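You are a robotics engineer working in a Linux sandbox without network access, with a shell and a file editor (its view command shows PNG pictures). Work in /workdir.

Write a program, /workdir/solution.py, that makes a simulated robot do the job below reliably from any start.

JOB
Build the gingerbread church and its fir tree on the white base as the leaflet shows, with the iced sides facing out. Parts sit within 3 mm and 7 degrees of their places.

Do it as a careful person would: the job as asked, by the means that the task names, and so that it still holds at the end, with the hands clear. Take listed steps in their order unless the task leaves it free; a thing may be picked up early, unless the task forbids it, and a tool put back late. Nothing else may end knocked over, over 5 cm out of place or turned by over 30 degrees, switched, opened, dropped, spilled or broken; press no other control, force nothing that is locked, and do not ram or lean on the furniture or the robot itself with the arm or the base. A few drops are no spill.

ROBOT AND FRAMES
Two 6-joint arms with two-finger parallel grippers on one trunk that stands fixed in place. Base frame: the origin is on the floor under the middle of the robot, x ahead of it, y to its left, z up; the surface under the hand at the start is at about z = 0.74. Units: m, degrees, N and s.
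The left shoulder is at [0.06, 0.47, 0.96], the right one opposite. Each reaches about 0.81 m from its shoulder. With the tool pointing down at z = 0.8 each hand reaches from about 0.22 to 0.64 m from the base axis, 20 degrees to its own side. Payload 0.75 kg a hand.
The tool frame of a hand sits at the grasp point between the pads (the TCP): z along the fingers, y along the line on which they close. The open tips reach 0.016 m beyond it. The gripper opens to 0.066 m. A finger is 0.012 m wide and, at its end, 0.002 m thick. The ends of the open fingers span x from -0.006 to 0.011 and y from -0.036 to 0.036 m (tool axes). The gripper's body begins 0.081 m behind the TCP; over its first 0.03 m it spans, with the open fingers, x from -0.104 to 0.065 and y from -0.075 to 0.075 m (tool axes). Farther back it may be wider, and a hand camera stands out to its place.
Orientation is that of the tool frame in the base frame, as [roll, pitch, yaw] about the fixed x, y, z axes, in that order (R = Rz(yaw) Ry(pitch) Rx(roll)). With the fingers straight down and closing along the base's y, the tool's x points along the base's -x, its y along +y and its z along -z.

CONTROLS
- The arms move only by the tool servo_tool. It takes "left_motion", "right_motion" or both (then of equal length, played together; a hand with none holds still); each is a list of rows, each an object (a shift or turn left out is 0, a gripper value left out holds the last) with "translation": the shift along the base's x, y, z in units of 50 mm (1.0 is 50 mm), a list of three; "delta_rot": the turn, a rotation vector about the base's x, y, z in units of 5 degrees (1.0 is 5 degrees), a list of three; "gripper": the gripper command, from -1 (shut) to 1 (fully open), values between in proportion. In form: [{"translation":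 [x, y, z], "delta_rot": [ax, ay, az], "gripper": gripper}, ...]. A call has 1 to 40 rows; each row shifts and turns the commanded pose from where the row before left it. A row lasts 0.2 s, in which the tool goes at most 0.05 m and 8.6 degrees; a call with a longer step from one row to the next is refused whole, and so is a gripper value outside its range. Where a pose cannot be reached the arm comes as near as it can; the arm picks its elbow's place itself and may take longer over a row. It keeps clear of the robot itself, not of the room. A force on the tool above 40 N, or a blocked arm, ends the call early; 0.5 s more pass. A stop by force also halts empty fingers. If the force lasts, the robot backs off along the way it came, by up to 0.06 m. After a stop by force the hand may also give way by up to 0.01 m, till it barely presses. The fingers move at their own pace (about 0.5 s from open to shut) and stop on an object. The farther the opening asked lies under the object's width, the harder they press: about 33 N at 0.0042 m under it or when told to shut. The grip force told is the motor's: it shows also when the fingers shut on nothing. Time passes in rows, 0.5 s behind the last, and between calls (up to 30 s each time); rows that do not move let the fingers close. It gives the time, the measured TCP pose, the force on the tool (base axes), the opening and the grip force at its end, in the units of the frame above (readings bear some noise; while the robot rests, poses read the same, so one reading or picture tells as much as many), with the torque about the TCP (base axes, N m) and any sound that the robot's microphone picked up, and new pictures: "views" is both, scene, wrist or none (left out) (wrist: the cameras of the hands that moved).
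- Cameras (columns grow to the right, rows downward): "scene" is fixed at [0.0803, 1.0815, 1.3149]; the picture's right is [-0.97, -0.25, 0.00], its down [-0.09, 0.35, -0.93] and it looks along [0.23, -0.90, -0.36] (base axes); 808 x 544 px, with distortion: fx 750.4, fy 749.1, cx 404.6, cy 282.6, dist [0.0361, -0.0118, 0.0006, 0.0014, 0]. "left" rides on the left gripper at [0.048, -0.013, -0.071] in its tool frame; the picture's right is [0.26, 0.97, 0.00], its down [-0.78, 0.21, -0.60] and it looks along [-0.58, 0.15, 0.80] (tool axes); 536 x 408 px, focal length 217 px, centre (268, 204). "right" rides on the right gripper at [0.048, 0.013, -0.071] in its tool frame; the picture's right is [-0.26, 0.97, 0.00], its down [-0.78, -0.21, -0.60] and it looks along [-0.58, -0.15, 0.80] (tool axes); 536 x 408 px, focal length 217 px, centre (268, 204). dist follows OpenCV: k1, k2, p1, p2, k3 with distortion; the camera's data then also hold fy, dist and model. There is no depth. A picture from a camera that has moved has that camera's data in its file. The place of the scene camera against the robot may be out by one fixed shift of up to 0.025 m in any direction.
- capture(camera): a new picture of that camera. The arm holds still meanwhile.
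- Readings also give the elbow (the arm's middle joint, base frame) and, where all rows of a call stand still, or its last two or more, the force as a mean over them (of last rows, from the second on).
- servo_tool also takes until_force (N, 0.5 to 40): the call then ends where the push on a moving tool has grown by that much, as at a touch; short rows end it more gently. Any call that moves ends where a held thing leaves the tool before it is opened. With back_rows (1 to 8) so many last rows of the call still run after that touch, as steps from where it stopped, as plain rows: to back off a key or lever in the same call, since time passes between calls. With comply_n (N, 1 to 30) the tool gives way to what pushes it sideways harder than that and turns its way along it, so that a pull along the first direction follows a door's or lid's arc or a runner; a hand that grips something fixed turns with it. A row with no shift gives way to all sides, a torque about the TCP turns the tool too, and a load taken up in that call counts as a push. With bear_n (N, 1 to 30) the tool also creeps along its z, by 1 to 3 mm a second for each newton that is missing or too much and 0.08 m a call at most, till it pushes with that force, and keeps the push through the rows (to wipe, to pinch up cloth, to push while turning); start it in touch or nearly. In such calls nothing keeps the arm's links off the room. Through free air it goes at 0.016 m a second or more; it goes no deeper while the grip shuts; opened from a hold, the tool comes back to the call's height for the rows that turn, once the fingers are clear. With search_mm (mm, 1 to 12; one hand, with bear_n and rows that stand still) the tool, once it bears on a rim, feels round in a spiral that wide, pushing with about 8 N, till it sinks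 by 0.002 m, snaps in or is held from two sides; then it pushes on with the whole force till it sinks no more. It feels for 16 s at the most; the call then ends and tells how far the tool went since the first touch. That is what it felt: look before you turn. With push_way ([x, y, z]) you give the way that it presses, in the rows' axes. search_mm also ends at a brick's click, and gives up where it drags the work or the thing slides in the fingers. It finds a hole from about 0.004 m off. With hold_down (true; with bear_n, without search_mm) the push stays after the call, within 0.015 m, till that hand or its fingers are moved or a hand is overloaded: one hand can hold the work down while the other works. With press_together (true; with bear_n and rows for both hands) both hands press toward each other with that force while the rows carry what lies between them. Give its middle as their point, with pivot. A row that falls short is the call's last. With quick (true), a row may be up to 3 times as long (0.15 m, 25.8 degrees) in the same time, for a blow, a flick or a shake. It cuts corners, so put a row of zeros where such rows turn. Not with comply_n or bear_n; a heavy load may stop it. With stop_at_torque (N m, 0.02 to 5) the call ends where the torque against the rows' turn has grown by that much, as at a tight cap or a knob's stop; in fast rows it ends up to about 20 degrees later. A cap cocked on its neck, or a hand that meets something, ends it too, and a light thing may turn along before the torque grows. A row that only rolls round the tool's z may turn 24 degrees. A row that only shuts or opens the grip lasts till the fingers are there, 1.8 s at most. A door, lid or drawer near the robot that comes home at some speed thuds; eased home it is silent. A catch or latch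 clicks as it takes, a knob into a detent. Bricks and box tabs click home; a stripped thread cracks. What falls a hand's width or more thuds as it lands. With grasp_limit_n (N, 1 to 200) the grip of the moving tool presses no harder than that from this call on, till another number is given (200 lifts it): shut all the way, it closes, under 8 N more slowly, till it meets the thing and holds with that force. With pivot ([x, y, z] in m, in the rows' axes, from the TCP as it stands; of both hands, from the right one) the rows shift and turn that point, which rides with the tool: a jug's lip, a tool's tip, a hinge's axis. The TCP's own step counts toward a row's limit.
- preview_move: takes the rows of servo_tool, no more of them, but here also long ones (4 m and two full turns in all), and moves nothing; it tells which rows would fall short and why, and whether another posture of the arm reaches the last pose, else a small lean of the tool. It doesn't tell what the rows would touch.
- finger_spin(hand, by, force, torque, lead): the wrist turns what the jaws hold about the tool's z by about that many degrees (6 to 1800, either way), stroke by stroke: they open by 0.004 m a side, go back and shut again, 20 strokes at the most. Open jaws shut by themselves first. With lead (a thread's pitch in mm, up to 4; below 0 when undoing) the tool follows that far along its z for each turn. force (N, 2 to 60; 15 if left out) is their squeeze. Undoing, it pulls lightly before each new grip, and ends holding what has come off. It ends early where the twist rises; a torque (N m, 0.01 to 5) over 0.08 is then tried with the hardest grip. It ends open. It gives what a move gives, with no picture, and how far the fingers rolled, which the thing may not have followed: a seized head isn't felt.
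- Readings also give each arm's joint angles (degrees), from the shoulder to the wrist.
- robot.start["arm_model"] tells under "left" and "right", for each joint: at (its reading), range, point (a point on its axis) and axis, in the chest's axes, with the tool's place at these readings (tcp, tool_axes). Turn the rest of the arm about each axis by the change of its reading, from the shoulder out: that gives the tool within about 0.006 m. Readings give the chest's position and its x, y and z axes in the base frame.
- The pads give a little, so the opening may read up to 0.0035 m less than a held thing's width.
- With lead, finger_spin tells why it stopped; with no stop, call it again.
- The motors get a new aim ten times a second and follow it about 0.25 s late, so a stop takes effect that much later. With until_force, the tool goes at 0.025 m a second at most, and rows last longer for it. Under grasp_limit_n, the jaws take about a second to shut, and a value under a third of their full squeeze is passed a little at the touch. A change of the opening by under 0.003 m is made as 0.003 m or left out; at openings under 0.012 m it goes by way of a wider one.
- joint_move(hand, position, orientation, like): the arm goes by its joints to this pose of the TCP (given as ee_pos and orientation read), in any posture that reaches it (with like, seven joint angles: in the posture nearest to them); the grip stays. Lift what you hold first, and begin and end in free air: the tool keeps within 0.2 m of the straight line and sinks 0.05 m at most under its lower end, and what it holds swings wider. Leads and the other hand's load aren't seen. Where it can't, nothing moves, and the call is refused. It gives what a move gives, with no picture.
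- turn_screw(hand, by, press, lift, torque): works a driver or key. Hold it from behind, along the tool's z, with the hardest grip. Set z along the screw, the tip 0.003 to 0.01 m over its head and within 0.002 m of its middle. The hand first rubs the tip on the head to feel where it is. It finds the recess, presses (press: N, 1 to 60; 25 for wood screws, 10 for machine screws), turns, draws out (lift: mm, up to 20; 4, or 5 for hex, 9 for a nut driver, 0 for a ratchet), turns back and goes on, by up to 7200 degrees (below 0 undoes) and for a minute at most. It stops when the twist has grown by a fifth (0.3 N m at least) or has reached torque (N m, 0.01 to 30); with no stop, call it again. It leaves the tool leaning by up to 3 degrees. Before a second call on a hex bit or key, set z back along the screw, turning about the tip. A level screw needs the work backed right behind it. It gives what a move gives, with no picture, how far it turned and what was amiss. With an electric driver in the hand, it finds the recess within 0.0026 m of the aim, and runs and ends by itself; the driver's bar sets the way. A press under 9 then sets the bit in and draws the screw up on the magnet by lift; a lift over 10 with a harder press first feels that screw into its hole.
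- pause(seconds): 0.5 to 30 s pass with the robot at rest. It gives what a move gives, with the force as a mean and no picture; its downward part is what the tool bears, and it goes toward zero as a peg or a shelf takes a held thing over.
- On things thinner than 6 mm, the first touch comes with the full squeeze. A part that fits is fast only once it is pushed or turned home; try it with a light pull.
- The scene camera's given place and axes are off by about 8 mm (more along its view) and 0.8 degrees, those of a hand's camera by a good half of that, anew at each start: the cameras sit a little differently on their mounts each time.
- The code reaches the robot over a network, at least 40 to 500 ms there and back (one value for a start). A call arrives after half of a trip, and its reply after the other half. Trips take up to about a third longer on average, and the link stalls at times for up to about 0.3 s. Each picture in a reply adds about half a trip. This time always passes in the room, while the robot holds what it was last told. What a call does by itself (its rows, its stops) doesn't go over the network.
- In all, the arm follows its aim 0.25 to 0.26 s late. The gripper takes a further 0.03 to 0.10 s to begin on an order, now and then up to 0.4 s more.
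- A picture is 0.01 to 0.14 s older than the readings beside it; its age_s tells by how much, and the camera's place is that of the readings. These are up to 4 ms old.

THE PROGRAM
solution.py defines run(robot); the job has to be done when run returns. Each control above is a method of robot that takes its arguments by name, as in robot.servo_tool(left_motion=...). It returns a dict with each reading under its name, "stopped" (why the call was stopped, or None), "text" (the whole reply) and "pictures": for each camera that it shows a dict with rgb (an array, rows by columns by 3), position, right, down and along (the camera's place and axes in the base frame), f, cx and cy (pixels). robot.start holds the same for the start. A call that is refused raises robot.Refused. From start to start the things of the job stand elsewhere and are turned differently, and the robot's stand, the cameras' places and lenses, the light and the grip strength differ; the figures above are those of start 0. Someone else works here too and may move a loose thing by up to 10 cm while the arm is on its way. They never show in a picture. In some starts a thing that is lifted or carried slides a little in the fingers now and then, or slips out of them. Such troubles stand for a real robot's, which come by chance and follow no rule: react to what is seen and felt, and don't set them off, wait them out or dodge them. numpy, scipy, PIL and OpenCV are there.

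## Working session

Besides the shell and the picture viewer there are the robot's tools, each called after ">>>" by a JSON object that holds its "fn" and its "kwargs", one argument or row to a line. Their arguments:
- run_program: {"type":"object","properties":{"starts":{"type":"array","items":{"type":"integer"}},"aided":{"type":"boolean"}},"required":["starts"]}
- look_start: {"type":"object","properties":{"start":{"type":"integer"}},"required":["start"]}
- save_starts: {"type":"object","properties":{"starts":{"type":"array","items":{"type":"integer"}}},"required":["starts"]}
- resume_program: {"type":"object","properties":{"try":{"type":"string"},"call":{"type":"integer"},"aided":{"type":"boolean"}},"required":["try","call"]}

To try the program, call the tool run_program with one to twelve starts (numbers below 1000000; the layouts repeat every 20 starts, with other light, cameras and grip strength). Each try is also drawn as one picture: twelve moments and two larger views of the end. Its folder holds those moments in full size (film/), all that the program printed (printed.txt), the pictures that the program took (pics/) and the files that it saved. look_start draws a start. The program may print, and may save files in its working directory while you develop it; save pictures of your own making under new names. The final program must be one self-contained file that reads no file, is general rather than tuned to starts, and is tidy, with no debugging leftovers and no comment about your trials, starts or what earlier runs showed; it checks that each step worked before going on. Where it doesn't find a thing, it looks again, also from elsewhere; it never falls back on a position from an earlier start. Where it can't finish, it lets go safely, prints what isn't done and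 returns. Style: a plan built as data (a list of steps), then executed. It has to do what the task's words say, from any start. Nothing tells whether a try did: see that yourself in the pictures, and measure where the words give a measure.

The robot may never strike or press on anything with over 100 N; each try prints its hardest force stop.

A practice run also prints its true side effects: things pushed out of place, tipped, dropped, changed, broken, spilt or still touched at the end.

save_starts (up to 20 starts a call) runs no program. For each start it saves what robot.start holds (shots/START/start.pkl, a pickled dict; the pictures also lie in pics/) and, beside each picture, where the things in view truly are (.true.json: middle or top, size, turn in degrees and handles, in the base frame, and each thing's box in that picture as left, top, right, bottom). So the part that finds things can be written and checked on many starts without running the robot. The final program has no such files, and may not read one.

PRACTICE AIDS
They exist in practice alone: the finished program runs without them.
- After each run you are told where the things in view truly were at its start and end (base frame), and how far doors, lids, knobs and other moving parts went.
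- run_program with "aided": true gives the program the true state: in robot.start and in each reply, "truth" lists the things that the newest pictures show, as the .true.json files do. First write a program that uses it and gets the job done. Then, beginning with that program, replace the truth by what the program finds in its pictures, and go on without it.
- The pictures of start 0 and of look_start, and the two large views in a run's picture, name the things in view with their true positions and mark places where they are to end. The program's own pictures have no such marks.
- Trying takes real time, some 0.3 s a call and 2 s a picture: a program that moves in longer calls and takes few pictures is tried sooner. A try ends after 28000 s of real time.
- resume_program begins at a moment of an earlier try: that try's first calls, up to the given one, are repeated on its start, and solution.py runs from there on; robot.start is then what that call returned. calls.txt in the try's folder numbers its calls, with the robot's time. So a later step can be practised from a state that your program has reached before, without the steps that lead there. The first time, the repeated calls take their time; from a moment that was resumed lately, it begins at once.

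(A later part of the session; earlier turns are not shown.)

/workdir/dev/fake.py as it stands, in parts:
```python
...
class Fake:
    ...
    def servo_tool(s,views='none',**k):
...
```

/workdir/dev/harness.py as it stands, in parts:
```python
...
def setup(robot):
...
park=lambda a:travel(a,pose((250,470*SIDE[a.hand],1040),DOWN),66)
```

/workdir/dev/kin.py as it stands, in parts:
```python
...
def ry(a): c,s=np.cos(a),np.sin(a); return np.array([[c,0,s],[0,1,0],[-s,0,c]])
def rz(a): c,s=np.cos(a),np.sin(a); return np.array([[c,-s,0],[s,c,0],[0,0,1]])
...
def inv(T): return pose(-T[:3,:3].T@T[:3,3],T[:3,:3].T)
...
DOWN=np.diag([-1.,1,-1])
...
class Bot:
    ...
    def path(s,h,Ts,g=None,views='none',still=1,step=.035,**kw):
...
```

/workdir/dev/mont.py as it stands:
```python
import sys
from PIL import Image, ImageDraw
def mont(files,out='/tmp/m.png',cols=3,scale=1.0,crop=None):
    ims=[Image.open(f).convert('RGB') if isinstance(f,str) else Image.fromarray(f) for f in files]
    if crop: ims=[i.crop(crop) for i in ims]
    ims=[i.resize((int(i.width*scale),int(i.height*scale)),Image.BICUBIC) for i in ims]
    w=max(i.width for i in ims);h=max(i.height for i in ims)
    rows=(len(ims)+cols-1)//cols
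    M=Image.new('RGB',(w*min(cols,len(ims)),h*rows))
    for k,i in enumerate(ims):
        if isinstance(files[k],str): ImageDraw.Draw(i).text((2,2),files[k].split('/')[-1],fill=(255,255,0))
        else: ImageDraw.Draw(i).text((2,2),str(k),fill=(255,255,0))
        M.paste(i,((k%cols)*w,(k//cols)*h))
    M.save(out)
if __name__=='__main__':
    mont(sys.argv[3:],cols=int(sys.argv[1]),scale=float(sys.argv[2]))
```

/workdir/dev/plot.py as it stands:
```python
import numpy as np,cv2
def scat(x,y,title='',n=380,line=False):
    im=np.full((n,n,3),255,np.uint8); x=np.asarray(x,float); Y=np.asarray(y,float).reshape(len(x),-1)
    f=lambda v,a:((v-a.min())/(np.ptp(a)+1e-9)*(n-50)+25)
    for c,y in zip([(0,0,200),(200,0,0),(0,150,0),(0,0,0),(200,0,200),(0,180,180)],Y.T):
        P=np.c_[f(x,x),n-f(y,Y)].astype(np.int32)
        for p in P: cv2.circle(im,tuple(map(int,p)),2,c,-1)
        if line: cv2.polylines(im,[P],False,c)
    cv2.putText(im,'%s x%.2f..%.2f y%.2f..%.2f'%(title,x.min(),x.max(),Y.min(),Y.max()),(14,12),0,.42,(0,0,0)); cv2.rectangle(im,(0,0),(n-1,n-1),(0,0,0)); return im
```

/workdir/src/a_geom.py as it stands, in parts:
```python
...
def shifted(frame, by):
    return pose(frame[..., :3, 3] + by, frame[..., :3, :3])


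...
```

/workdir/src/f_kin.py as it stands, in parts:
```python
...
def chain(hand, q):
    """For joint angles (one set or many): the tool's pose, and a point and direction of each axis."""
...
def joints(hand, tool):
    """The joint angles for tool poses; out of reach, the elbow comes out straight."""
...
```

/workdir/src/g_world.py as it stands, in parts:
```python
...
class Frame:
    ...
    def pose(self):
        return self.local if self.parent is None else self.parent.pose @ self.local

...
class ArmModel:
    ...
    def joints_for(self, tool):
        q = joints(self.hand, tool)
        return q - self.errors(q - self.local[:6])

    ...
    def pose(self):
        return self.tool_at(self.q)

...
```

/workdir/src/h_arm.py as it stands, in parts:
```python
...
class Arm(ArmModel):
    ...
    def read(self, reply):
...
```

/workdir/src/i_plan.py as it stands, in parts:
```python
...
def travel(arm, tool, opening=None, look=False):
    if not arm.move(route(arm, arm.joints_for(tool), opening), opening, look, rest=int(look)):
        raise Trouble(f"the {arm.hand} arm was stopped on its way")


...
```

```bash
cd /workdir/dev && cat > t19.py <<'E'
from common import *
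D=pickle.load(open('/workdir/runs/010_start8/D.pkl','rb'))
np.set_printoptions(precision=2,suppress=True,linewidth=220,sign=' ',floatmode='fixed')
for h in SIDE:
    d=[x for x in D if x['tag'][0] in (0,1)]
    aim=np.array([x['seq'][h][-1] for x in d])/DEG; q=np.array([x['q'][h] for x in d])/DEG; m=np.array([x['tag'][0] for x in d])
    r=aim-q
    for name,F in (('step',np.diff(aim,axis=0)),('prev err',aim[1:]-q[:-1]),('both',np.c_[np.diff(aim,axis=0),r[:-1]]),('now',r[1:,:3])):
        X=np.c_[F,np.ones(len(F)),m[1:]]; c=np.linalg.lstsq(X,r[1:,3:],rcond=None)[0]
        print(h,name,r[1:,3:].std(0),(r[1:,3:]-X@c).std(0)*np.sqrt(len(X)/(len(X)-X.shape[1])),c[:-2,1])
    if h=='left':
      for k in range(3,33): print(d[k]['tag'],aim[k]-aim[3],r[k]-r.mean(0),np.array(d[k]['r'][h+'_ft_torque']))
E
python3 t19.py
```

```text
left step [ 0.11  0.18  0.17] [ 0.09  0.19  0.15] [-0.03  0.01  0.00 -0.04  0.04  0.02]
left prev err [ 0.11  0.18  0.17] [ 0.09  0.18  0.15] [-0.06  0.05  0.03 -0.05  0.06  0.03]
left both [ 0.11  0.18  0.17] [ 0.09  0.17  0.15] [-0.03  0.05  0.03 -0.05  0.05  0.03 -0.07  0.08  0.06  0.29  0.36  0.16]
left now [ 0.11  0.18  0.17] [ 0.10  0.16  0.14] [-0.07 -0.02 -0.35]
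(0, 1, 0) [ 0.00  0.00  0.00  0.00  0.00  0.00] [ 0.03 -0.71  0.03 -0.04  0.33  0.45] [ 0.07  0.14 -0.03]
(0, 1, 1) [ 0.43  0.43 -0.92  1.06  0.85  1.11] [ 0.25 -0.27  0.11  0.04 -0.06  0.30] [-0.18 -0.03  0.02]
(0, 1, 2) [ 0.05  0.97  0.36 -0.06 -0.34  0.36] [-0.00  0.21  0.31 -0.13 -0.18  0.13] [ 0.07  0.20  0.01]
(0, 2, 0) [-0.10  1.74 -0.73  0.97  0.13  0.29] [-0.08  1.01 -0.48  0.03 -0.01 -0.05] [ 0.07  0.10  0.00]
(0, 2, 1) [-0.18  2.04 -0.92 -0.07 -0.50  0.11] [ 0.04  1.05 -0.67 -0.04  0.23  0.11] [-0.09 -0.21 -0.03]
(0, 2, 2) [ 0.24  2.08 -1.11  1.06  0.54  0.57] [ 0.17  1.06 -0.76  0.10  0.28  0.04] [ 0.00  0.04  0.01]
(0, 3, 0) [-0.26  1.76 -1.36 -0.00  0.01 -0.13] [-0.14  0.74 -0.44 -0.04  0.17  0.03] [ 0.16  0.07 -0.05]
(0, 3, 1) [-0.26  1.41 -0.45  1.06  0.69  0.46] [-0.07  0.37  0.15 -0.05  0.07  0.03] [-0.09  0.04  0.01]
(0, 3, 2) [ 0.11  0.86 -0.56 -0.15 -0.21 -0.13] [ 0.19 -0.21  0.07  0.02 -0.06 -0.07] [ 0.20  0.09 -0.03]
(0, 4, 0) [-0.95  0.37 -0.12  1.10  0.27 -0.65] [-0.09 -0.58  0.15  0.10 -0.14  0.07] [ 0.03  0.12  0.00]
(0, 4, 1) [-0.63  0.27 -0.39 -0.02 -0.60 -0.21] [ 0.21 -0.58 -0.07 -0.14 -0.21  0.07] [-0.11 -0.15 -0.01]
(0, 4, 2) [-0.62  0.31 -0.10  0.94  0.12 -0.81] [ 0.18 -0.51  0.24 -0.05 -0.35 -0.05] [ 0.04  0.02 -0.01]
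(0, 5, 0) [ 0.43  3.36 -3.40 -0.15  0.69  0.76] [ 0.06  0.67 -0.19 -0.07 -0.09  0.02] [-0.06 -0.21  0.00]
(0, 5, 1) [ 0.01  1.78 -2.63  1.04  0.94  0.23] [-0.12 -0.84  0.56  0.16 -0.33 -0.05] [-0.17 -0.06  0.01]
(0, 5, 2) [ 0.43  1.66 -2.48  0.07  0.31  0.76] [ 0.27 -0.79  0.27 -0.20 -0.01  0.40] [-0.09 -0.06 -0.03]
(0, 6, 0) [-0.39  0.80 -1.44  0.89  1.02 -0.01] [-0.12 -0.96  0.62  0.09 -0.05 -0.00] [-0.18 -0.08  0.02]
(0, 6, 1) [-0.48  0.63 -1.10 -0.02  0.18 -0.11] [-0.16 -0.83  0.29  0.08 -0.10  0.13] [ 0.12  0.11 -0.02]
(0, 6, 2) [-0.52  2.15 -2.02  1.17  0.93  0.32] [-0.09  0.83 -0.54 -0.14  0.09  0.18] [-0.06  0.04  0.02]
(0, 7, 0) [ 0.08  2.36 -2.03 -0.24  0.15  0.14] [ 0.16  0.83 -0.33 -0.13  0.32  0.22] [-0.07 -0.07 -0.02]
(0, 7, 1) [-0.27  2.37 -1.22  0.97  1.19  0.52] [-0.09  0.81 -0.54 -0.08  0.51  0.07] [-0.19 -0.06  0.00]
(0, 7, 2) [ 0.07  2.06 -2.63 -0.19  0.57 -0.10] [ 0.28  0.47 -0.47 -0.23  0.07  0.15] [ 0.09  0.01 -0.03]
(0, 8, 0) [ 0.66  0.43 -0.79  0.88  0.41  1.09] [ 0.24 -0.97  0.51  0.07 -0.13  0.19] [-0.09  0.00  0.03]
(0, 8, 1) [ 0.32  0.11 -0.41 -0.03  0.21  0.53] [-0.07 -0.84  0.47 -0.09 -0.11 -0.11] [ 0.02 -0.14 -0.05]
(0, 8, 2) [ 0.32  1.64 -0.90  1.01  0.49  0.56] [-0.08  0.81 -0.16  0.14  0.02 -0.01] [-0.21 -0.11  0.02]
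(0, 9, 0) [-0.06  2.65 -2.83  0.04  1.34  0.24] [-0.10  0.77 -0.15 -0.11 -0.04  0.01] [-0.18 -0.08  0.01]
(0, 9, 1) [-0.07  2.16 -2.07  0.99  0.74  0.59] [-0.10  0.31  0.25  0.13 -0.03 -0.20] [-0.04 -0.01  0.01]
(0, 9, 2) [-0.08  2.09 -2.87  0.03  1.56 -0.22] [-0.09  0.17 -0.20 -0.12 -0.05 -0.12] [ 0.00 -0.13 -0.04]
(0, 10, 0) [ 0.36  0.53 -0.16  0.98 -0.63  0.58] [ 0.12 -0.84  0.46  0.04 -0.37 -0.13] [ 0.11  0.08 -0.04]
(0, 10, 1) [-0.03  0.40 -0.10 -0.06 -0.15 -0.03] [-0.12 -0.77  0.38 -0.12 -0.10  0.02] [ 0.05  0.17 -0.02]
(0, 10, 2) [ 0.33  1.30 -0.78  0.99 -0.67  0.72] [ 0.15  0.19 -0.29 -0.06  0.16  0.09] [ 0.05  0.22 -0.02]
right step [ 0.10  0.18  0.16] [ 0.09  0.16  0.16] [-0.10  0.05  0.01 -0.04  0.08  0.00]
right prev err [ 0.10  0.18  0.16] [ 0.09  0.16  0.16] [-0.08  0.04  0.00 -0.04  0.06  0.00]
right both [ 0.10  0.18  0.16] [ 0.09  0.16  0.16] [-0.09  0.04  0.01 -0.04  0.08  0.00  0.07 -0.01 -0.02  0.05  0.12  0.02]
right now [ 0.10  0.18  0.16] [ 0.10  0.12  0.16] [-0.17 -0.05 -0.45]
```

```bash
cd /workdir/dev && cat > t19.py <<'E'
from common import *
D=pickle.load(open('/workdir/runs/010_start8/D.pkl','rb'))
np.set_printoptions(precision=2,suppress=True,linewidth=220,sign=' ',floatmode='fixed')
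for h in SIDE:
    d=[x for x in D if x['tag'][0] in (0,1)]
    aim=np.array([x['seq'][h][-1] for x in d]); q=np.array([x['q'][h] for x in d]); r=(aim-q)/DEG; r-=r.mean(0)
    T=chain(h,aim)[0]; P=T[:,:3,3]; W=P-HAND*T[:,:3,2]
    feats=dict(x=P[:,0],y=P[:,1],z=P[:,2],wx=W[:,0],wy=W[:,1],wz=W[:,2])
    E=Rotation.from_matrix(T[:,:3,:3]).as_euler('xyz',degrees=True); E[:,0]%=360
    for k in range(3): feats['e%d'%k]=E[:,k]*4
    for k in range(6): feats['q%d'%k]=aim[:,k]/DEG*4
    for j in (3,4,5):
        o=[]
        for n,v in feats.items():
            per=1/np.arange(.1,2.5,.004); c=np.abs((np.exp(2j*np.pi*v[None]/per[:,None])*r[:,j]).mean(1))*np.sqrt(2)/r[:,j].std()
            o.append((round(c.max(),2),n,round(per[c.argmax()],2)))
        print(h,j,[(float(a),b,float(c)) for a,b,c in sorted(o)[::-1][:4]])
E
python3 t19.py
```

```text
left 3 [(0.65, 'q3', 9.62), (0.44, 'e2', 6.76), (0.33, 'wz', 0.92), (0.33, 'q2', 0.42)]
left 4 [(0.36, 'wx', 1.28), (0.36, 'q4', 2.38), (0.35, 'z', 0.83), (0.34, 'q1', 4.81)]
left 5 [(0.38, 'wx', 1.37), (0.38, 'e0', 0.99), (0.36, 'z', 0.94), (0.36, 'wz', 0.94)]
right 3 [(0.58, 'q3', 9.26), (0.37, 'z', 0.44), (0.35, 'wz', 3.57), (0.34, 'wy', 0.68)]
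right 4 [(0.38, 'q4', 10.0), (0.36, 'q3', 0.4), (0.35, 'y', 1.28), (0.35, 'wz', 0.54)]
right 5 [(0.42, 'e2', 4.31), (0.35, 'wx', 1.21), (0.35, 'e1', 1.0), (0.33, 'y', 0.44)]
```

```bash
cd /workdir && cat > solution.py <<'E'
import sys; sys.path.insert(0,'/workdir/dev')
from harness import *
V=[dict(d=[.17,.87,.45,.18,.18,.1],relax=0,wig=0),dict(d=[.13,.78,.25,0,0,0],relax=0,wig=.45),dict(d=[.15,.85,.4,0,0,0],relax=1,wig=0),dict(d=[.13,.8,.3,0,0,0],relax=0,wig=0),dict(d=[.13,.78,.25,0,0,0],relax=1,wig=.45)]
def run(robot):
        w,A,log=setup(robot); R=np.random.default_rng(int(w.off[1])+5); D=[]
        for a in A.values(): park(a)
        for h,a in A.items(): travel(a,pose((450,110*SIDE[h],940),rz(-90*DEG*SIDE[h])@ry(-20*DEG*(w.off[1]>20))@DOWN),30)
        aim={h:a.wanted+a.lead for h,a in A.items()}; home={h:a.pose for h,a in A.items()}; slack={h:np.zeros(6) for h in A}
        def send(seq,tag,goal,**kw):
            rows={}
            for h in A:
                T=chain(h,np.vstack([aim[h],seq[h]]))[0]; aim[h]=np.array(seq[h][-1])
                rows[h+'_motion']=[{'translation':(s[:3]/50).tolist(),'delta_rot':(s[3:]/DEG/5).tolist()} for s in (gap(b,c) for c,b in zip(T,T[1:]))]
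            r=robot.servo_tool(**rows,**kw)
            for a in A.values(): a.read(r)
            D.append(dict(tag=tag,seq=seq,goal=goal,q={h:a.q for h,a in A.items()},r={k:v for k,v in r.items() if k not in('truth','pictures')}))
        e5=np.eye(6)[5]*DEG
        for rep in range(2):
          for m,v in enumerate(V):
            d=np.array(v['d'])*DEG
            for k in range(8):
                o=np.r_[R.normal(0,.7,2),0]
                for kind,zs in enumerate(([6],[4.5,3,1.5,0],[4,7,7,5,3,1.5,0])):
                    seq={};goal={}
                    for h,a in A.items():
                        last=a.q; s=[]
                        for i,z in enumerate(zs):
                            q=a.joints_for(shifted(home[h],o+UP*z)); a.lead=np.clip(a.lead+20*(q-last),-d,d); last=q
                            s.append(q+a.lead+slack[h]+e5*v['wig']*(-1)**(len(zs)-i))
                        if v['relax']: s+=[q+a.lead+slack[h]+e5*v['wig'],q+slack[h]]; a.lead=a.lead*0
                        seq[h]=s; goal[h]=q
                    send(seq,(m,k,kind),goal)
                    for h,a in A.items(): slack[h]=slack[h]+(.25 if len(D)>2 else .7)*(goal[h]-a.q)
            pickle.dump(D,open('D.pkl','wb'))
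E
cat > dev/t20.py <<'E'
from common import *
np.set_printoptions(precision=2,suppress=True,linewidth=220,sign=' ',floatmode='fixed')
D=sum([pickle.load(open(f,'rb'))[3:] for f in sys.argv[1:]],[])
for m in sorted({d['tag'][0] for d in D}):
  for kind in sorted({d['tag'][2] for d in D}):
    E=[];Q=[]
    for d in D:
      if d['tag'][0]==m and d['tag'][2]==kind:
        for h in SIDE:
            G,T=chain(h,d['goal'][h])[0],chain(h,d['q'][h])[0]; L=inv(G)@shifted(G,-UP*80)
            e=gap(T@L,G@L); E.append(np.r_[rz(-d['q'][h][0])@e[:3]*[1,SIDE[h],1],e[5]/DEG]); Q.append((d['q'][h]-d['goal'][h])/DEG)
    E=np.array(E); print(m,kind,len(E),'mean',E.mean(0),'std',E.std(0),'q',np.mean(Q,0),np.std(Q,0))
E
python3 dev/fake.py 8
```

```text
244 642.0000000000073 2.6032567024230957
```

>>> {"fn": "run_program", "kwargs": {
  "starts": [8,16],
  "aided": true
}}

```text
start 8: the program ran to its end; ended at 426 s after 244 calls; force stops 0; side effects: none; picture: runs/011_start8/film.png
truly, at the start (base frame, m): gingerbread gable wall middle [0.53, -0.27, 0.802], turned -90.0 degrees; gingerbread gable wall middle [0.53, -0.415, 0.802], turned -90.0 degrees; gingerbread long wall middle [0.44, -0.285, 0.785], turned -90.0 degrees; gingerbread long wall middle [0.44, -0.425, 0.785], turned -90.0 degrees; gingerbread narrow tower wall middle [0.53, 0.34, 0.813], turned -90.0 degrees; gingerbread narrow tower wall middle [0.53, 0.255, 0.813], turned -90.0 degrees; gingerbread wide tower wall middle [0.53, 0.165, 0.813], turned -90.0 degrees; gingerbread wide tower wall middle [0.425, 0.325, 0.813], turned -90.0 degrees; gingerbread spire foot middle [0.425, 0.17, 0.779], turned -90.0 degrees; gingerbread spire top middle [0.425, 0.245, 0.804], turned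 -90.0 degrees; gingerbread fir tree foot middle [0.315, 0.21, 0.777], turned -90.0 degrees; gingerbread fir tree top middle [0.315, 0.31, 0.787], turned -90.0 degrees; gingerbread roof middle [0.3, -0.15, 0.762], turned -90.0 degrees; gingerbread roof middle [0.3, 0.04, 0.762], turned -90.0 degrees; peppermint stick middle [0.295, -0.38, 0.763], turned -90.0 degrees; gingerbread tower lid middle [0.353, -0.355, 0.757], turned -154.0 degrees
truly, at the end (base frame, m): gingerbread gable wall middle [0.53, -0.27, 0.802], turned -90.0 degrees; gingerbread gable wall middle [0.53, -0.415, 0.802], turned -90.0 degrees; gingerbread long wall middle [0.44, -0.285, 0.785], turned -90.0 degrees; gingerbread long wall middle [0.44, -0.425, 0.785], turned -90.0 degrees; gingerbread narrow tower wall middle [0.53, 0.34, 0.813], turned -90.0 degrees; gingerbread narrow tower wall middle [0.53, 0.255, 0.813], turned -90.0 degrees; gingerbread wide tower wall middle [0.53, 0.165, 0.813], turned -90.0 degrees; gingerbread wide tower wall middle [0.425, 0.325, 0.813], turned -90.0 degrees; gingerbread spire foot middle [0.425, 0.17, 0.779], turned -90.0 degrees; gingerbread spire top middle [0.425, 0.245, 0.804], turned -90.0 degrees; gingerbread fir tree foot middle [0.315, 0.21, 0.777], turned -90.0 degrees; gingerbread fir tree top middle [0.315, 0.31, 0.787], turned -90.0 degrees; gingerbread roof middle [0.3, -0.15, 0.762], turned -90.0 degrees; gingerbread roof middle [0.3, 0.04, 0.762], turned -90.0 degrees; peppermint stick middle [0.295, -0.38, 0.763], turned -90.0 degrees; gingerbread tower lid middle [0.353, -0.355, 0.757], turned -154.0 degrees

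start 16: the program ran to its end; ended at 422 s after 244 calls; force stops 0; side effects: none; picture: runs/011_start16/film.png
truly, at the start (base frame, m): gingerbread gable wall middle [0.48, -0.22, 0.802], turned -90.0 degrees; gingerbread gable wall middle [0.48, -0.365, 0.802], turned -90.0 degrees; gingerbread long wall middle [0.39, -0.235, 0.785], turned -90.0 degrees; gingerbread long wall middle [0.39, -0.375, 0.785], turned -90.0 degrees; gingerbread narrow tower wall middle [0.48, 0.39, 0.813], turned -90.0 degrees; gingerbread narrow tower wall middle [0.48, 0.305, 0.813], turned -90.0 degrees; gingerbread wide tower wall middle [0.48, 0.215, 0.813], turned -90.0 degrees; gingerbread wide tower wall middle [0.375, 0.375, 0.813], turned -90.0 degrees; gingerbread spire foot middle [0.375, 0.22, 0.779], turned -90.0 degrees; gingerbread spire top middle [0.375, 0.295, 0.804], turned -90.0 degrees; gingerbread fir tree foot middle [0.265, 0.26, 0.777], turned -90.0 degrees; gingerbread fir tree top middle [0.265, 0.36, 0.787], turned -90.0 degrees; gingerbread roof middle [0.25, -0.1, 0.762], turned -90.0 degrees; gingerbread roof middle [0.25, 0.09, 0.762], turned -90.0 degrees; peppermint stick middle [0.245, -0.33, 0.763], turned -90.0 degrees; gingerbread tower lid middle [0.325, -0.259, 0.757], turned 37.0 degrees
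truly, at the end (base frame, m): gingerbread gable wall middle [0.48, -0.22, 0.802], turned -90.0 degrees; gingerbread gable wall middle [0.48, -0.365, 0.802], turned -90.0 degrees; gingerbread long wall middle [0.39, -0.235, 0.785], turned -90.0 degrees; gingerbread long wall middle [0.39, -0.375, 0.785], turned -90.0 degrees; gingerbread narrow tower wall middle [0.48, 0.39, 0.813], turned -90.0 degrees; gingerbread narrow tower wall middle [0.48, 0.305, 0.813], turned -90.0 degrees; gingerbread wide tower wall middle [0.48, 0.215, 0.813], turned -90.0 degrees; gingerbread wide tower wall middle [0.375, 0.375, 0.813], turned -90.0 degrees; gingerbread spire foot middle [0.375, 0.22, 0.779], turned -90.0 degrees; gingerbread spire top middle [0.375, 0.295, 0.804], turned -90.0 degrees; gingerbread fir tree foot middle [0.265, 0.26, 0.777], turned -90.0 degrees; gingerbread fir tree top middle [0.265, 0.36, 0.787], turned -90.0 degrees; gingerbread roof middle [0.25, -0.1, 0.762], turned -90.0 degrees; gingerbread roof middle [0.25, 0.09, 0.762], turned -90.0 degrees; gingerbread tower lid middle [0.325, -0.259, 0.757], turned 37.0 degrees; slotted church base middle [0.41, 0.0, 0.759], turned -90.0 degrees
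```

```bash
cd /workdir/dev && python3 t20.py ../runs/011*/D.pkl
```

```text
0 0 60 mean [ 0.74  0.73  0.67  0.05] std [ 1.35  1.26  1.77  0.21] q [ 0.00  0.11 -0.33 -0.01  0.18 -0.04] [ 0.12  0.26  0.52  0.18  0.39  0.20]
0 1 60 mean [-0.49  0.14 -0.71  0.01] std [ 1.08  0.97  1.92  0.18] q [ 0.03 -0.04  0.21 -0.04 -0.14  0.01] [ 0.12  0.19  0.38  0.17  0.31  0.18]
0 2 60 mean [-0.48 -0.00 -0.03 -0.03] std [ 1.08  1.25  1.55  0.20] q [-0.00 -0.10  0.19 -0.01 -0.08  0.03] [ 0.13  0.17  0.36  0.19  0.25  0.22]
1 0 64 mean [ 0.49  0.36 -0.81  0.14] std [ 1.17  1.27  2.31  0.24] q [-0.02  0.11 -0.04 -0.01 -0.11 -0.15] [ 0.13  0.23  0.40  0.13  0.36  0.28]
1 1 64 mean [-0.06  0.27  0.78 -0.04] std [ 0.94  0.81  1.57  0.18] q [-0.00 -0.05 -0.07 -0.03  0.11  0.04] [ 0.08  0.15  0.31  0.10  0.28  0.21]
1 2 64 mean [-0.14  0.38  0.50 -0.03] std [ 1.01  0.85  1.51  0.20] q [ 0.01 -0.03 -0.05 -0.01  0.09  0.02] [ 0.09  0.16  0.33  0.12  0.29  0.21]
2 0 64 mean [ 1.03  0.58  0.68  0.02] std [ 1.27  1.33  1.80  0.20] q [ 0.00  0.00 -0.13  0.00 -0.07 -0.03] [ 0.13  0.21  0.35  0.12  0.27  0.18]
2 1 64 mean [-0.77  0.54 -0.36 -0.02] std [ 0.76  0.73  1.19  0.19] q [ 0.01 -0.04  0.13 -0.01  0.02  0.04] [ 0.09  0.15  0.25  0.10  0.23  0.18]
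2 2 64 mean [-0.61  0.33 -0.12 -0.06] std [ 1.04  0.82  1.32  0.18] q [-0.00 -0.06  0.12 -0.02  0.01  0.05] [ 0.09  0.21  0.33  0.11  0.23  0.18]
3 0 64 mean [ 0.83  0.56  0.01  0.02] std [ 1.22  1.25  2.26  0.21] q [-0.02  0.08 -0.12  0.01 -0.07 -0.05] [ 0.14  0.23  0.52  0.11  0.43  0.22]
3 1 64 mean [-0.18  0.50  0.73 -0.02] std [ 1.24  0.75  2.40  0.15] q [ 0.02 -0.10  0.04 -0.02  0.04  0.04] [ 0.09  0.19  0.35  0.12  0.27  0.16]
3 2 64 mean [-0.17  0.57  1.31 -0.00] std [ 1.15  0.85  2.55  0.16] q [ 0.01 -0.09 -0.10  0.01  0.18  0.02] [ 0.10  0.21  0.45  0.12  0.38  0.19]
4 0 64 mean [ 0.39  0.51  0.16  0.02] std [ 1.17  1.14  2.97  0.21] q [ 0.02  0.01 -0.05  0.01 -0.04 -0.00] [ 0.12  0.28  0.43  0.11  0.36  0.23]
4 1 64 mean [ 0.13  0.36  1.15  0.01] std [ 0.99  0.82  2.04  0.16] q [ 0.01 -0.12 -0.01 -0.01  0.04  0.00] [ 0.09  0.24  0.36  0.10  0.29  0.17]
4 2 64 mean [ 0.08  0.23  1.37  0.03] std [ 0.93  0.83  2.10  0.16] q [ 0.01 -0.12 -0.06 -0.02  0.10 -0.01] [ 0.08  0.26  0.40  0.13  0.34  0.17]
```

```bash
cd /workdir/dev && python3 t20.py ../runs/011_start8/D.pkl | cut -c1-80 > /tmp/a;  python3 t20.py ../runs/011_start16/D.pkl | cut -c1-80 >/tmp/b; paste /tmp/a /tmp/b; cat > t21.py <<'E'
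from common import *
from plot import scat
ims=[]
for s in (8,16):
  D=pickle.load(open(f'/workdir/runs/011_start{s}/D.pkl','rb'))[3:]
  for h in SIDE:
    aim=np.array([x['seq'][h][-1] for x in D])/DEG; q=np.array([x['q'][h] for x in D])/DEG; r=aim-q
    print(q.mean(0))
    ims+=[scat(range(len(r)),r[:,j],'r%d'%j,300) for j in (2,3,4,5)]+[scat(aim[:,4],r[:,4],'r4 vs aim',300)]
mont(ims,cols=5)
E
python3 t21.py
```

```text
0 0 30 mean [ 0.52  1.21  1.08  0.05] std [ 1.20  1.21  1.79  0.26] q [ 0.01  0.	0 0 30 mean [ 0.95  0.26  0.26  0.06] std [ 1.46  1.13  1.64  0.14] q [-0.01  0.
0 1 30 mean [-0.45  0.29 -1.09  0.06] std [ 1.12  1.15  2.36  0.20] q [ 0.02  0.	0 1 30 mean [-0.53 -0.02 -0.32 -0.03] std [ 1.03  0.73  1.22  0.14] q [ 0.03 -0.
0 2 30 mean [-0.49  0.25 -0.18 -0.04] std [ 1.16  1.38  1.97  0.18] q [ 0.02 -0.	0 2 30 mean [-0.48 -0.26  0.12 -0.02] std [ 0.99  1.04  0.94  0.21] q [-0.03 -0.
1 0 32 mean [ 0.44  0.89 -0.26  0.11] std [ 1.42  1.31  2.66  0.28] q [-0.03  0.	1 0 32 mean [ 0.54 -0.17 -1.36  0.17] std [ 0.84  0.97  1.74  0.19] q [-0.01  0.
1 1 32 mean [-0.03  0.58  0.30  0.00] std [ 1.15  0.82  1.91  0.17] q [-0.01 -0.	1 1 32 mean [-0.09 -0.04  1.27 -0.07] std [ 0.66  0.66  0.90  0.19] q [ 0.00 -0.
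1 2 32 mean [-0.11  0.56  0.48 -0.06] std [ 1.20  1.01  1.79  0.19] q [ 0.00 -0.	1 2 32 mean [-0.16  0.20  0.52  0.00] std [ 0.79  0.59  1.16  0.20] q [ 0.01 -0.
2 0 32 mean [ 1.15  1.63  1.46  0.07] std [ 1.33  0.91  1.88  0.18] q [ 0.00 -0.	2 0 32 mean [ 0.91 -0.47 -0.09 -0.02] std [ 1.20  0.72  1.32  0.20] q [-0.00  0.
2 1 32 mean [-0.77  0.84 -0.51  0.00] std [ 0.75  0.71  1.17  0.19] q [ 0.02 -0.	2 1 32 mean [-0.78  0.23 -0.21 -0.04] std [ 0.76  0.62  1.18  0.18] q [ 0.00 -0.
2 2 32 mean [-0.84  0.60 -0.52 -0.04] std [ 1.08  0.78  1.34  0.19] q [ 0.01 -0.	2 2 32 mean [-0.39  0.07  0.29 -0.07] std [ 0.94  0.77  1.17  0.17] q [-0.01 -0.
3 0 32 mean [ 0.70  1.37  1.17  0.06] std [ 1.31  1.04  2.49  0.25] q [-0.01  0.	3 0 32 mean [ 0.96 -0.26 -1.14 -0.01] std [ 1.10  0.84  1.13  0.14] q [-0.02  0.
3 1 32 mean [ 0.18  0.82  1.12 -0.01] std [ 1.41  0.76  3.12  0.15] q [ 0.03 -0.	3 1 32 mean [-0.55  0.18  0.34 -0.03] std [ 0.92  0.57  1.22  0.16] q [ 0.00 -0.
3 2 32 mean [-0.06  0.96  1.83 -0.03] std [ 1.17  0.76  3.42  0.15] q [ 0.01 -0.	3 2 32 mean [-0.28  0.19  0.79  0.02] std [ 1.11  0.76  0.86  0.16] q [ 0.00 -0.
4 0 32 mean [ 0.60  1.03  1.63  0.00] std [ 1.31  1.21  3.41  0.25] q [ 0.02 -0.	4 0 32 mean [ 0.18  0.00 -1.30  0.03] std [ 0.97  0.79  1.32  0.15] q [ 0.02  0.
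4 1 32 mean [ 0.16  0.60  1.59  0.04] std [ 1.12  0.95  2.62  0.19] q [ 0.03 -0.	4 1 32 mean [ 0.09  0.13  0.70 -0.02] std [ 0.85  0.58  1.02  0.11] q [-0.01 -0.
4 2 32 mean [-0.12  0.52  1.92  0.09] std [ 0.97  0.86  2.59  0.15] q [ 0.02 -0.	4 2 32 mean [ 0.27 -0.06  0.83 -0.04] std [ 0.85  0.69  1.23  0.14] q [ 0.00 -0.
[-42.09  38.6   56.86  -1.51  85.77  47.47]
[ 41.49  41.16  52.61  -0.93  90.61 -53.84]
[-38.04  30.98  73.64 -13.55  67.21  62.52]
[ 36.41  30.67  73.64  16.01  69.54 -60.14]
```

View /tmp/m.png

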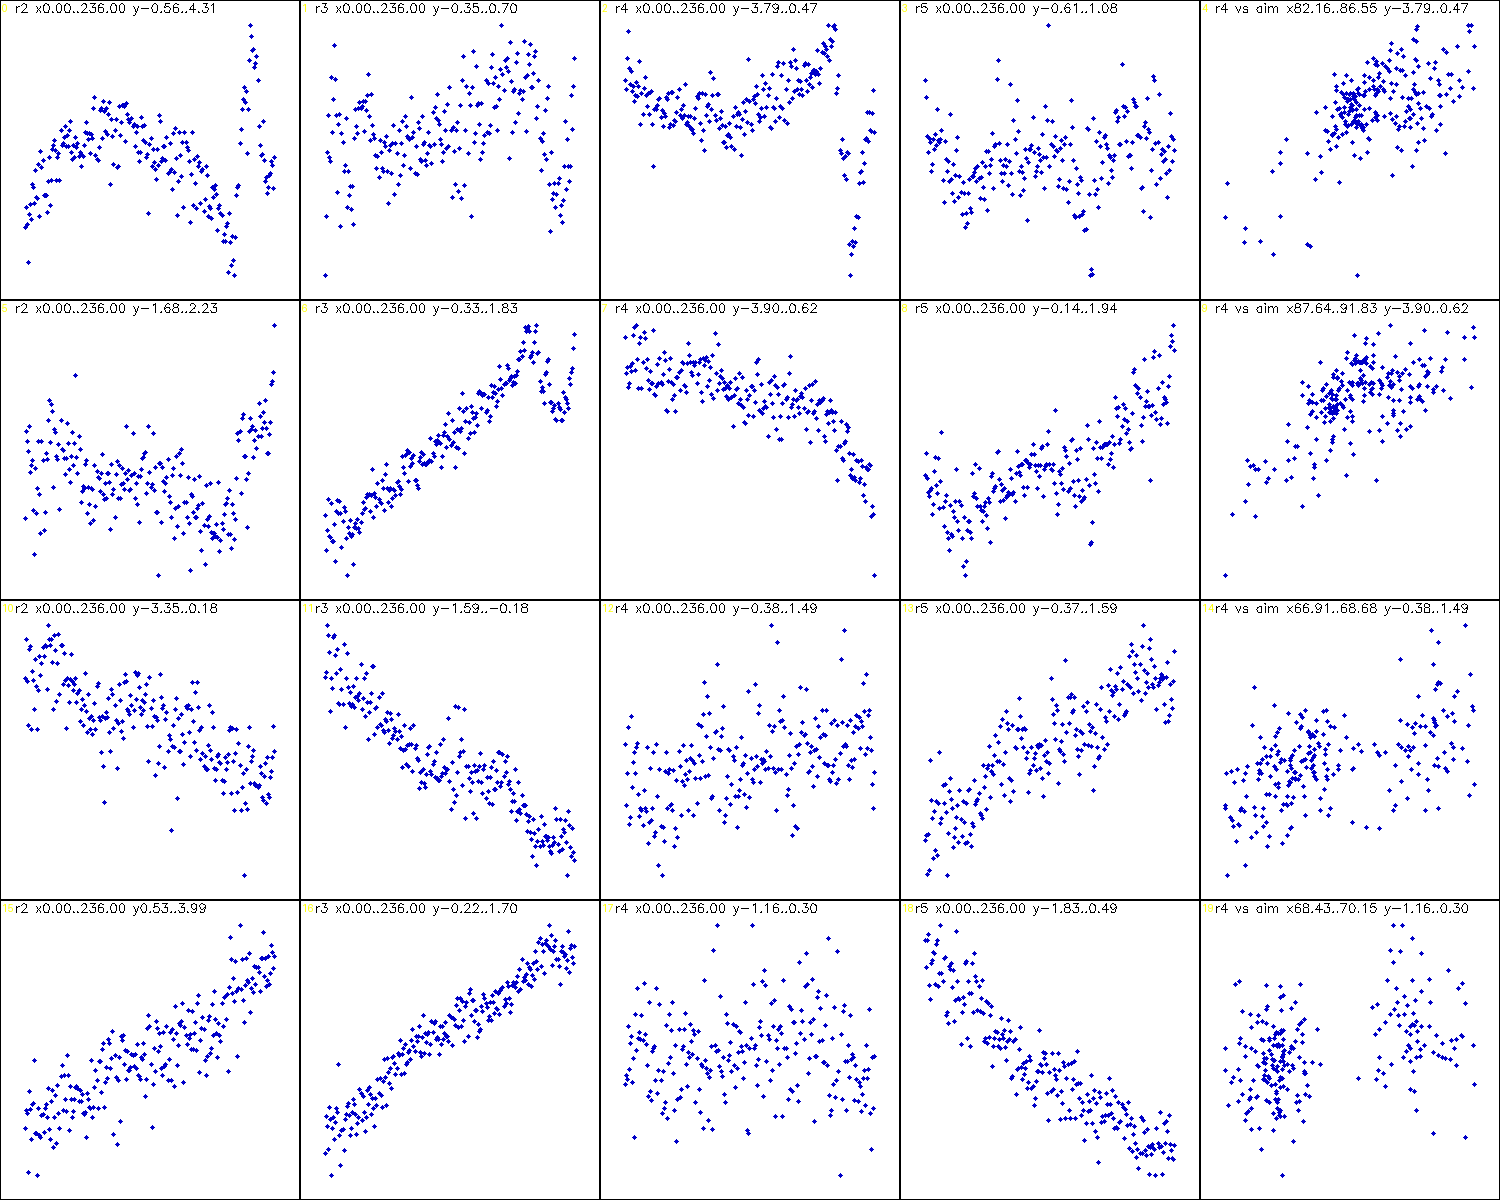

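```bash
cd /workdir/dev && sed -n 8,10p ../runs/011_start16/calls.txt | cut -c1-600; cat > t21.py <<'E'
from common import *
np.set_printoptions(precision=3,suppress=True,linewidth=220,sign=' ',floatmode='fixed')
for s in (16,8):
  D=pickle.load(open(f'/workdir/runs/011_start{s}/D.pkl','rb'))
  for h in SIDE:
    for name,qt,qr in (('exact',0,0),('t.01',.01,0),('r.01',0,.01),('both',.01,.01),('t.02',.02,0),('r.1',0,.1),('r.02',0,.02)):
        T=chain(h,D[2]['seq'][h][-1])[0]; out=[]
        for a,b in zip(D[2:],D[3:]):
            X=chain(h,np.vstack([a['seq'][h][-1],b['seq'][h]]))[0]
            for u,v in zip(X,X[1:]):
                g=gap(v,u); t,r=g[:3]/50,g[3:]/DEG/5
                if qt: t=np.round(t/qt)*qt
                if qr: r=np.round(r/qr)*qr
                T=pose(T[:3,3]+t*50,rot(r*5*DEG)@T[:3,:3])
            out.append((joints(h,T)-b['q'][h])/DEG)
        out=np.array(out); print(s,h[0],name,out.std(0),np.diff(out,axis=0).std(0),(out[3:]-out[:-3]).std(0),(out[12:]-out[:-12]).std(0))
E
python3 t21.py
```

```text
8 20.9 s servo_tool
9 22.4 s servo_tool
10 24.4 s servo_tool
16 l exact [ 0.312  0.759  0.615  0.310  0.304  0.426] [ 0.155  0.995  0.493  0.154  0.357  0.246] [ 0.192  0.578  0.437  0.132  0.321  0.275] [ 0.194  0.701  0.494  0.145  0.340  0.283]
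16 l t.01 [ 0.427  1.940  3.564  0.205  1.746  0.265] [ 0.154  0.939  0.573  0.145  0.372  0.246] [ 0.195  0.596  0.490  0.132  0.337  0.281] [ 0.204  0.742  0.683  0.149  0.416  0.305]
16 l r.01 [ 0.156  0.736  0.673  0.765  0.310  0.958] [ 0.155  0.993  0.494  0.154  0.364  0.245] [ 0.190  0.580  0.435  0.140  0.322  0.282] [ 0.189  0.701  0.505  0.172  0.368  0.348]
16 l both [ 0.173  1.910  3.639  0.853  1.744  1.135] [ 0.153  0.938  0.575  0.145  0.379  0.246] [ 0.193  0.601  0.497  0.140  0.344  0.286] [ 0.201  0.768  0.767  0.173  0.492  0.353]
16 l t.02 [ 0.244  4.427  1.269  1.154  4.926  1.830] [ 0.159  1.383  0.656  0.171  0.367  0.260] [ 0.206  0.674  0.551  0.141  0.368  0.294] [ 0.278  0.865  0.740  0.164  0.475  0.359]
16 l r.1 [ 1.536  1.434  2.427  4.432  3.144  1.465] [ 0.171  1.042  0.506  0.316  0.462  0.367] [ 0.225  0.655  0.684  0.451  0.779  0.515] [ 0.381  1.172  1.775  0.978  2.340  1.109]
16 l r.02 [ 0.184  0.779  0.947  0.460  1.644  2.619] [ 0.155  1.004  0.481  0.161  0.362  0.251] [ 0.196  0.576  0.435  0.151  0.329  0.303] [ 0.211  0.704  0.510  0.263  0.405  0.426]
16 r exact [ 0.220  0.810  0.717  0.445  0.243  0.570] [ 0.165  1.055  0.467  0.146  0.335  0.258] [ 0.217  0.526  0.436  0.136  0.313  0.246] [ 0.206  0.662  0.440  0.146  0.292  0.242]
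16 r t.01 [ 0.409  0.670  0.883  0.388  0.995  0.553] [ 0.164  1.016  0.498  0.141  0.337  0.249] [ 0.214  0.529  0.472  0.136  0.332  0.246] [ 0.216  0.671  0.618  0.145  0.430  0.240]
16 r r.01 [ 0.346  0.929  1.124  0.927  0.585  0.734] [ 0.165  1.057  0.469  0.154  0.336  0.261] [ 0.217  0.527  0.445  0.150  0.325  0.253] [ 0.211  0.662  0.459  0.229  0.336  0.295]
16 r both [ 0.554  0.725  0.676  0.871  0.585  0.744] [ 0.165  1.018  0.499  0.148  0.337  0.252] [ 0.215  0.532  0.482  0.149  0.339  0.253] [ 0.230  0.684  0.639  0.233  0.412  0.317]
16 r t.02 [ 0.250  1.591  4.019  0.170  5.369  1.311] [ 0.168  0.942  0.689  0.144  0.389  0.268] [ 0.234  0.498  0.536  0.138  0.425  0.270] [ 0.273  0.673  0.980  0.161  0.928  0.410]
16 r r.1 [  0.699   5.643  10.038   2.111  11.506   3.119] [ 0.179  1.008  0.743  0.251  0.623  0.300] [ 0.248  0.769  1.042  0.358  1.061  0.396] [ 0.401  1.838  2.974  0.859  3.219  0.749]
16 r r.02 [ 0.214  0.848  1.139  0.419  2.043  0.859] [ 0.165  1.049  0.480  0.157  0.344  0.267] [ 0.218  0.532  0.451  0.174  0.345  0.274] [ 0.240  0.685  0.548  0.360  0.498  0.420]
8 l exact [ 1.874  1.778  0.832  0.184  0.686  0.243] [ 0.124  0.788  0.541  0.179  0.414  0.248] [ 0.201  0.595  0.603  0.165  0.475  0.301] [ 0.221  0.810  0.995  0.214  0.800  0.319]
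8 l t.01 [ 2.043  2.352  1.646  0.182  0.746  0.280] [ 0.124  0.795  0.555  0.179  0.418  0.251] [ 0.200  0.629  0.667  0.165  0.496  0.304] [ 0.238  1.064  1.318  0.213  0.890  0.319]
8 l r.01 [ 2.044  1.685  0.797  0.524  0.713  0.414] [ 0.124  0.787  0.541  0.182  0.414  0.247] [ 0.202  0.594  0.600  0.171  0.472  0.302] [ 0.230  0.806  0.961  0.235  0.763  0.341]
8 l both [ 2.213  2.281  1.627  0.512  0.778  0.355] [ 0.123  0.795  0.556  0.182  0.419  0.250] [ 0.201  0.627  0.660  0.171  0.493  0.304] [ 0.246  1.056  1.284  0.235  0.856  0.342]
8 l t.02 [  1.304   7.514  17.663   0.187  11.117   0.564] [ 0.127  0.944  1.771  0.187  0.992  0.258] [ 0.208  0.764  1.322  0.167  0.726  0.306] [ 0.243  1.928  3.847  0.220  1.863  0.371]
8 l r.1 [ 1.907  2.782  3.722  0.428  3.959  1.009] [ 0.131  0.842  0.697  0.212  0.639  0.284] [ 0.210  0.774  1.119  0.263  1.137  0.387] [ 0.265  1.924  3.185  0.507  3.378  0.625]
8 l r.02 [ 1.713  1.918  1.040  0.494  0.830  1.848] [ 0.125  0.798  0.551  0.186  0.436  0.244] [ 0.205  0.602  0.631  0.179  0.513  0.313] [ 0.237  0.874  1.093  0.276  0.913  0.421]
8 r exact [ 1.542  0.773  0.619  0.507  0.698  0.389] [ 0.135  0.806  0.556  0.148  0.425  0.228] [ 0.181  0.768  0.560  0.168  0.454  0.280] [ 0.235  0.762  0.644  0.225  0.464  0.315]
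8 r t.01 [  1.307   7.413  14.572   0.508   6.537   0.333] [ 0.133  1.023  1.707  0.148  0.916  0.229] [ 0.179  1.004  1.178  0.168  0.697  0.278] [ 0.233  1.247  2.327  0.230  1.200  0.344]
8 r r.01 [ 1.550  0.840  0.679  0.528  0.954  0.858] [ 0.136  0.810  0.547  0.153  0.426  0.228] [ 0.183  0.767  0.555  0.178  0.455  0.284] [ 0.241  0.785  0.636  0.269  0.467  0.330]
8 r both [  1.313   7.372  14.465   0.538   6.332   0.705] [ 0.133  0.989  1.534  0.152  0.862  0.228] [ 0.181  0.967  1.144  0.179  0.681  0.280] [ 0.231  1.344  2.489  0.276  1.269  0.339]
8 r t.02 [ 1.542  6.718  8.507  0.502  1.990  0.427] [ 0.135  1.061  1.134  0.148  0.696  0.232] [ 0.182  1.174  1.567  0.168  0.912  0.284] [ 0.246  1.524  3.010  0.224  1.667  0.338]
8 r r.1 [  1.437   8.599  12.935   1.639  16.612   0.620] [ 0.142  1.171  1.302  0.248  0.899  0.257] [ 0.204  1.152  1.733  0.431  1.248  0.371] [ 0.409  2.269  4.421  1.071  3.172  0.606]
8 r r.02 [ 1.529  1.309  2.395  0.648  1.753  0.455] [ 0.135  0.790  0.607  0.157  0.440  0.232] [ 0.184  0.787  0.620  0.198  0.508  0.293] [ 0.276  0.781  0.890  0.354  0.745  0.358]
```

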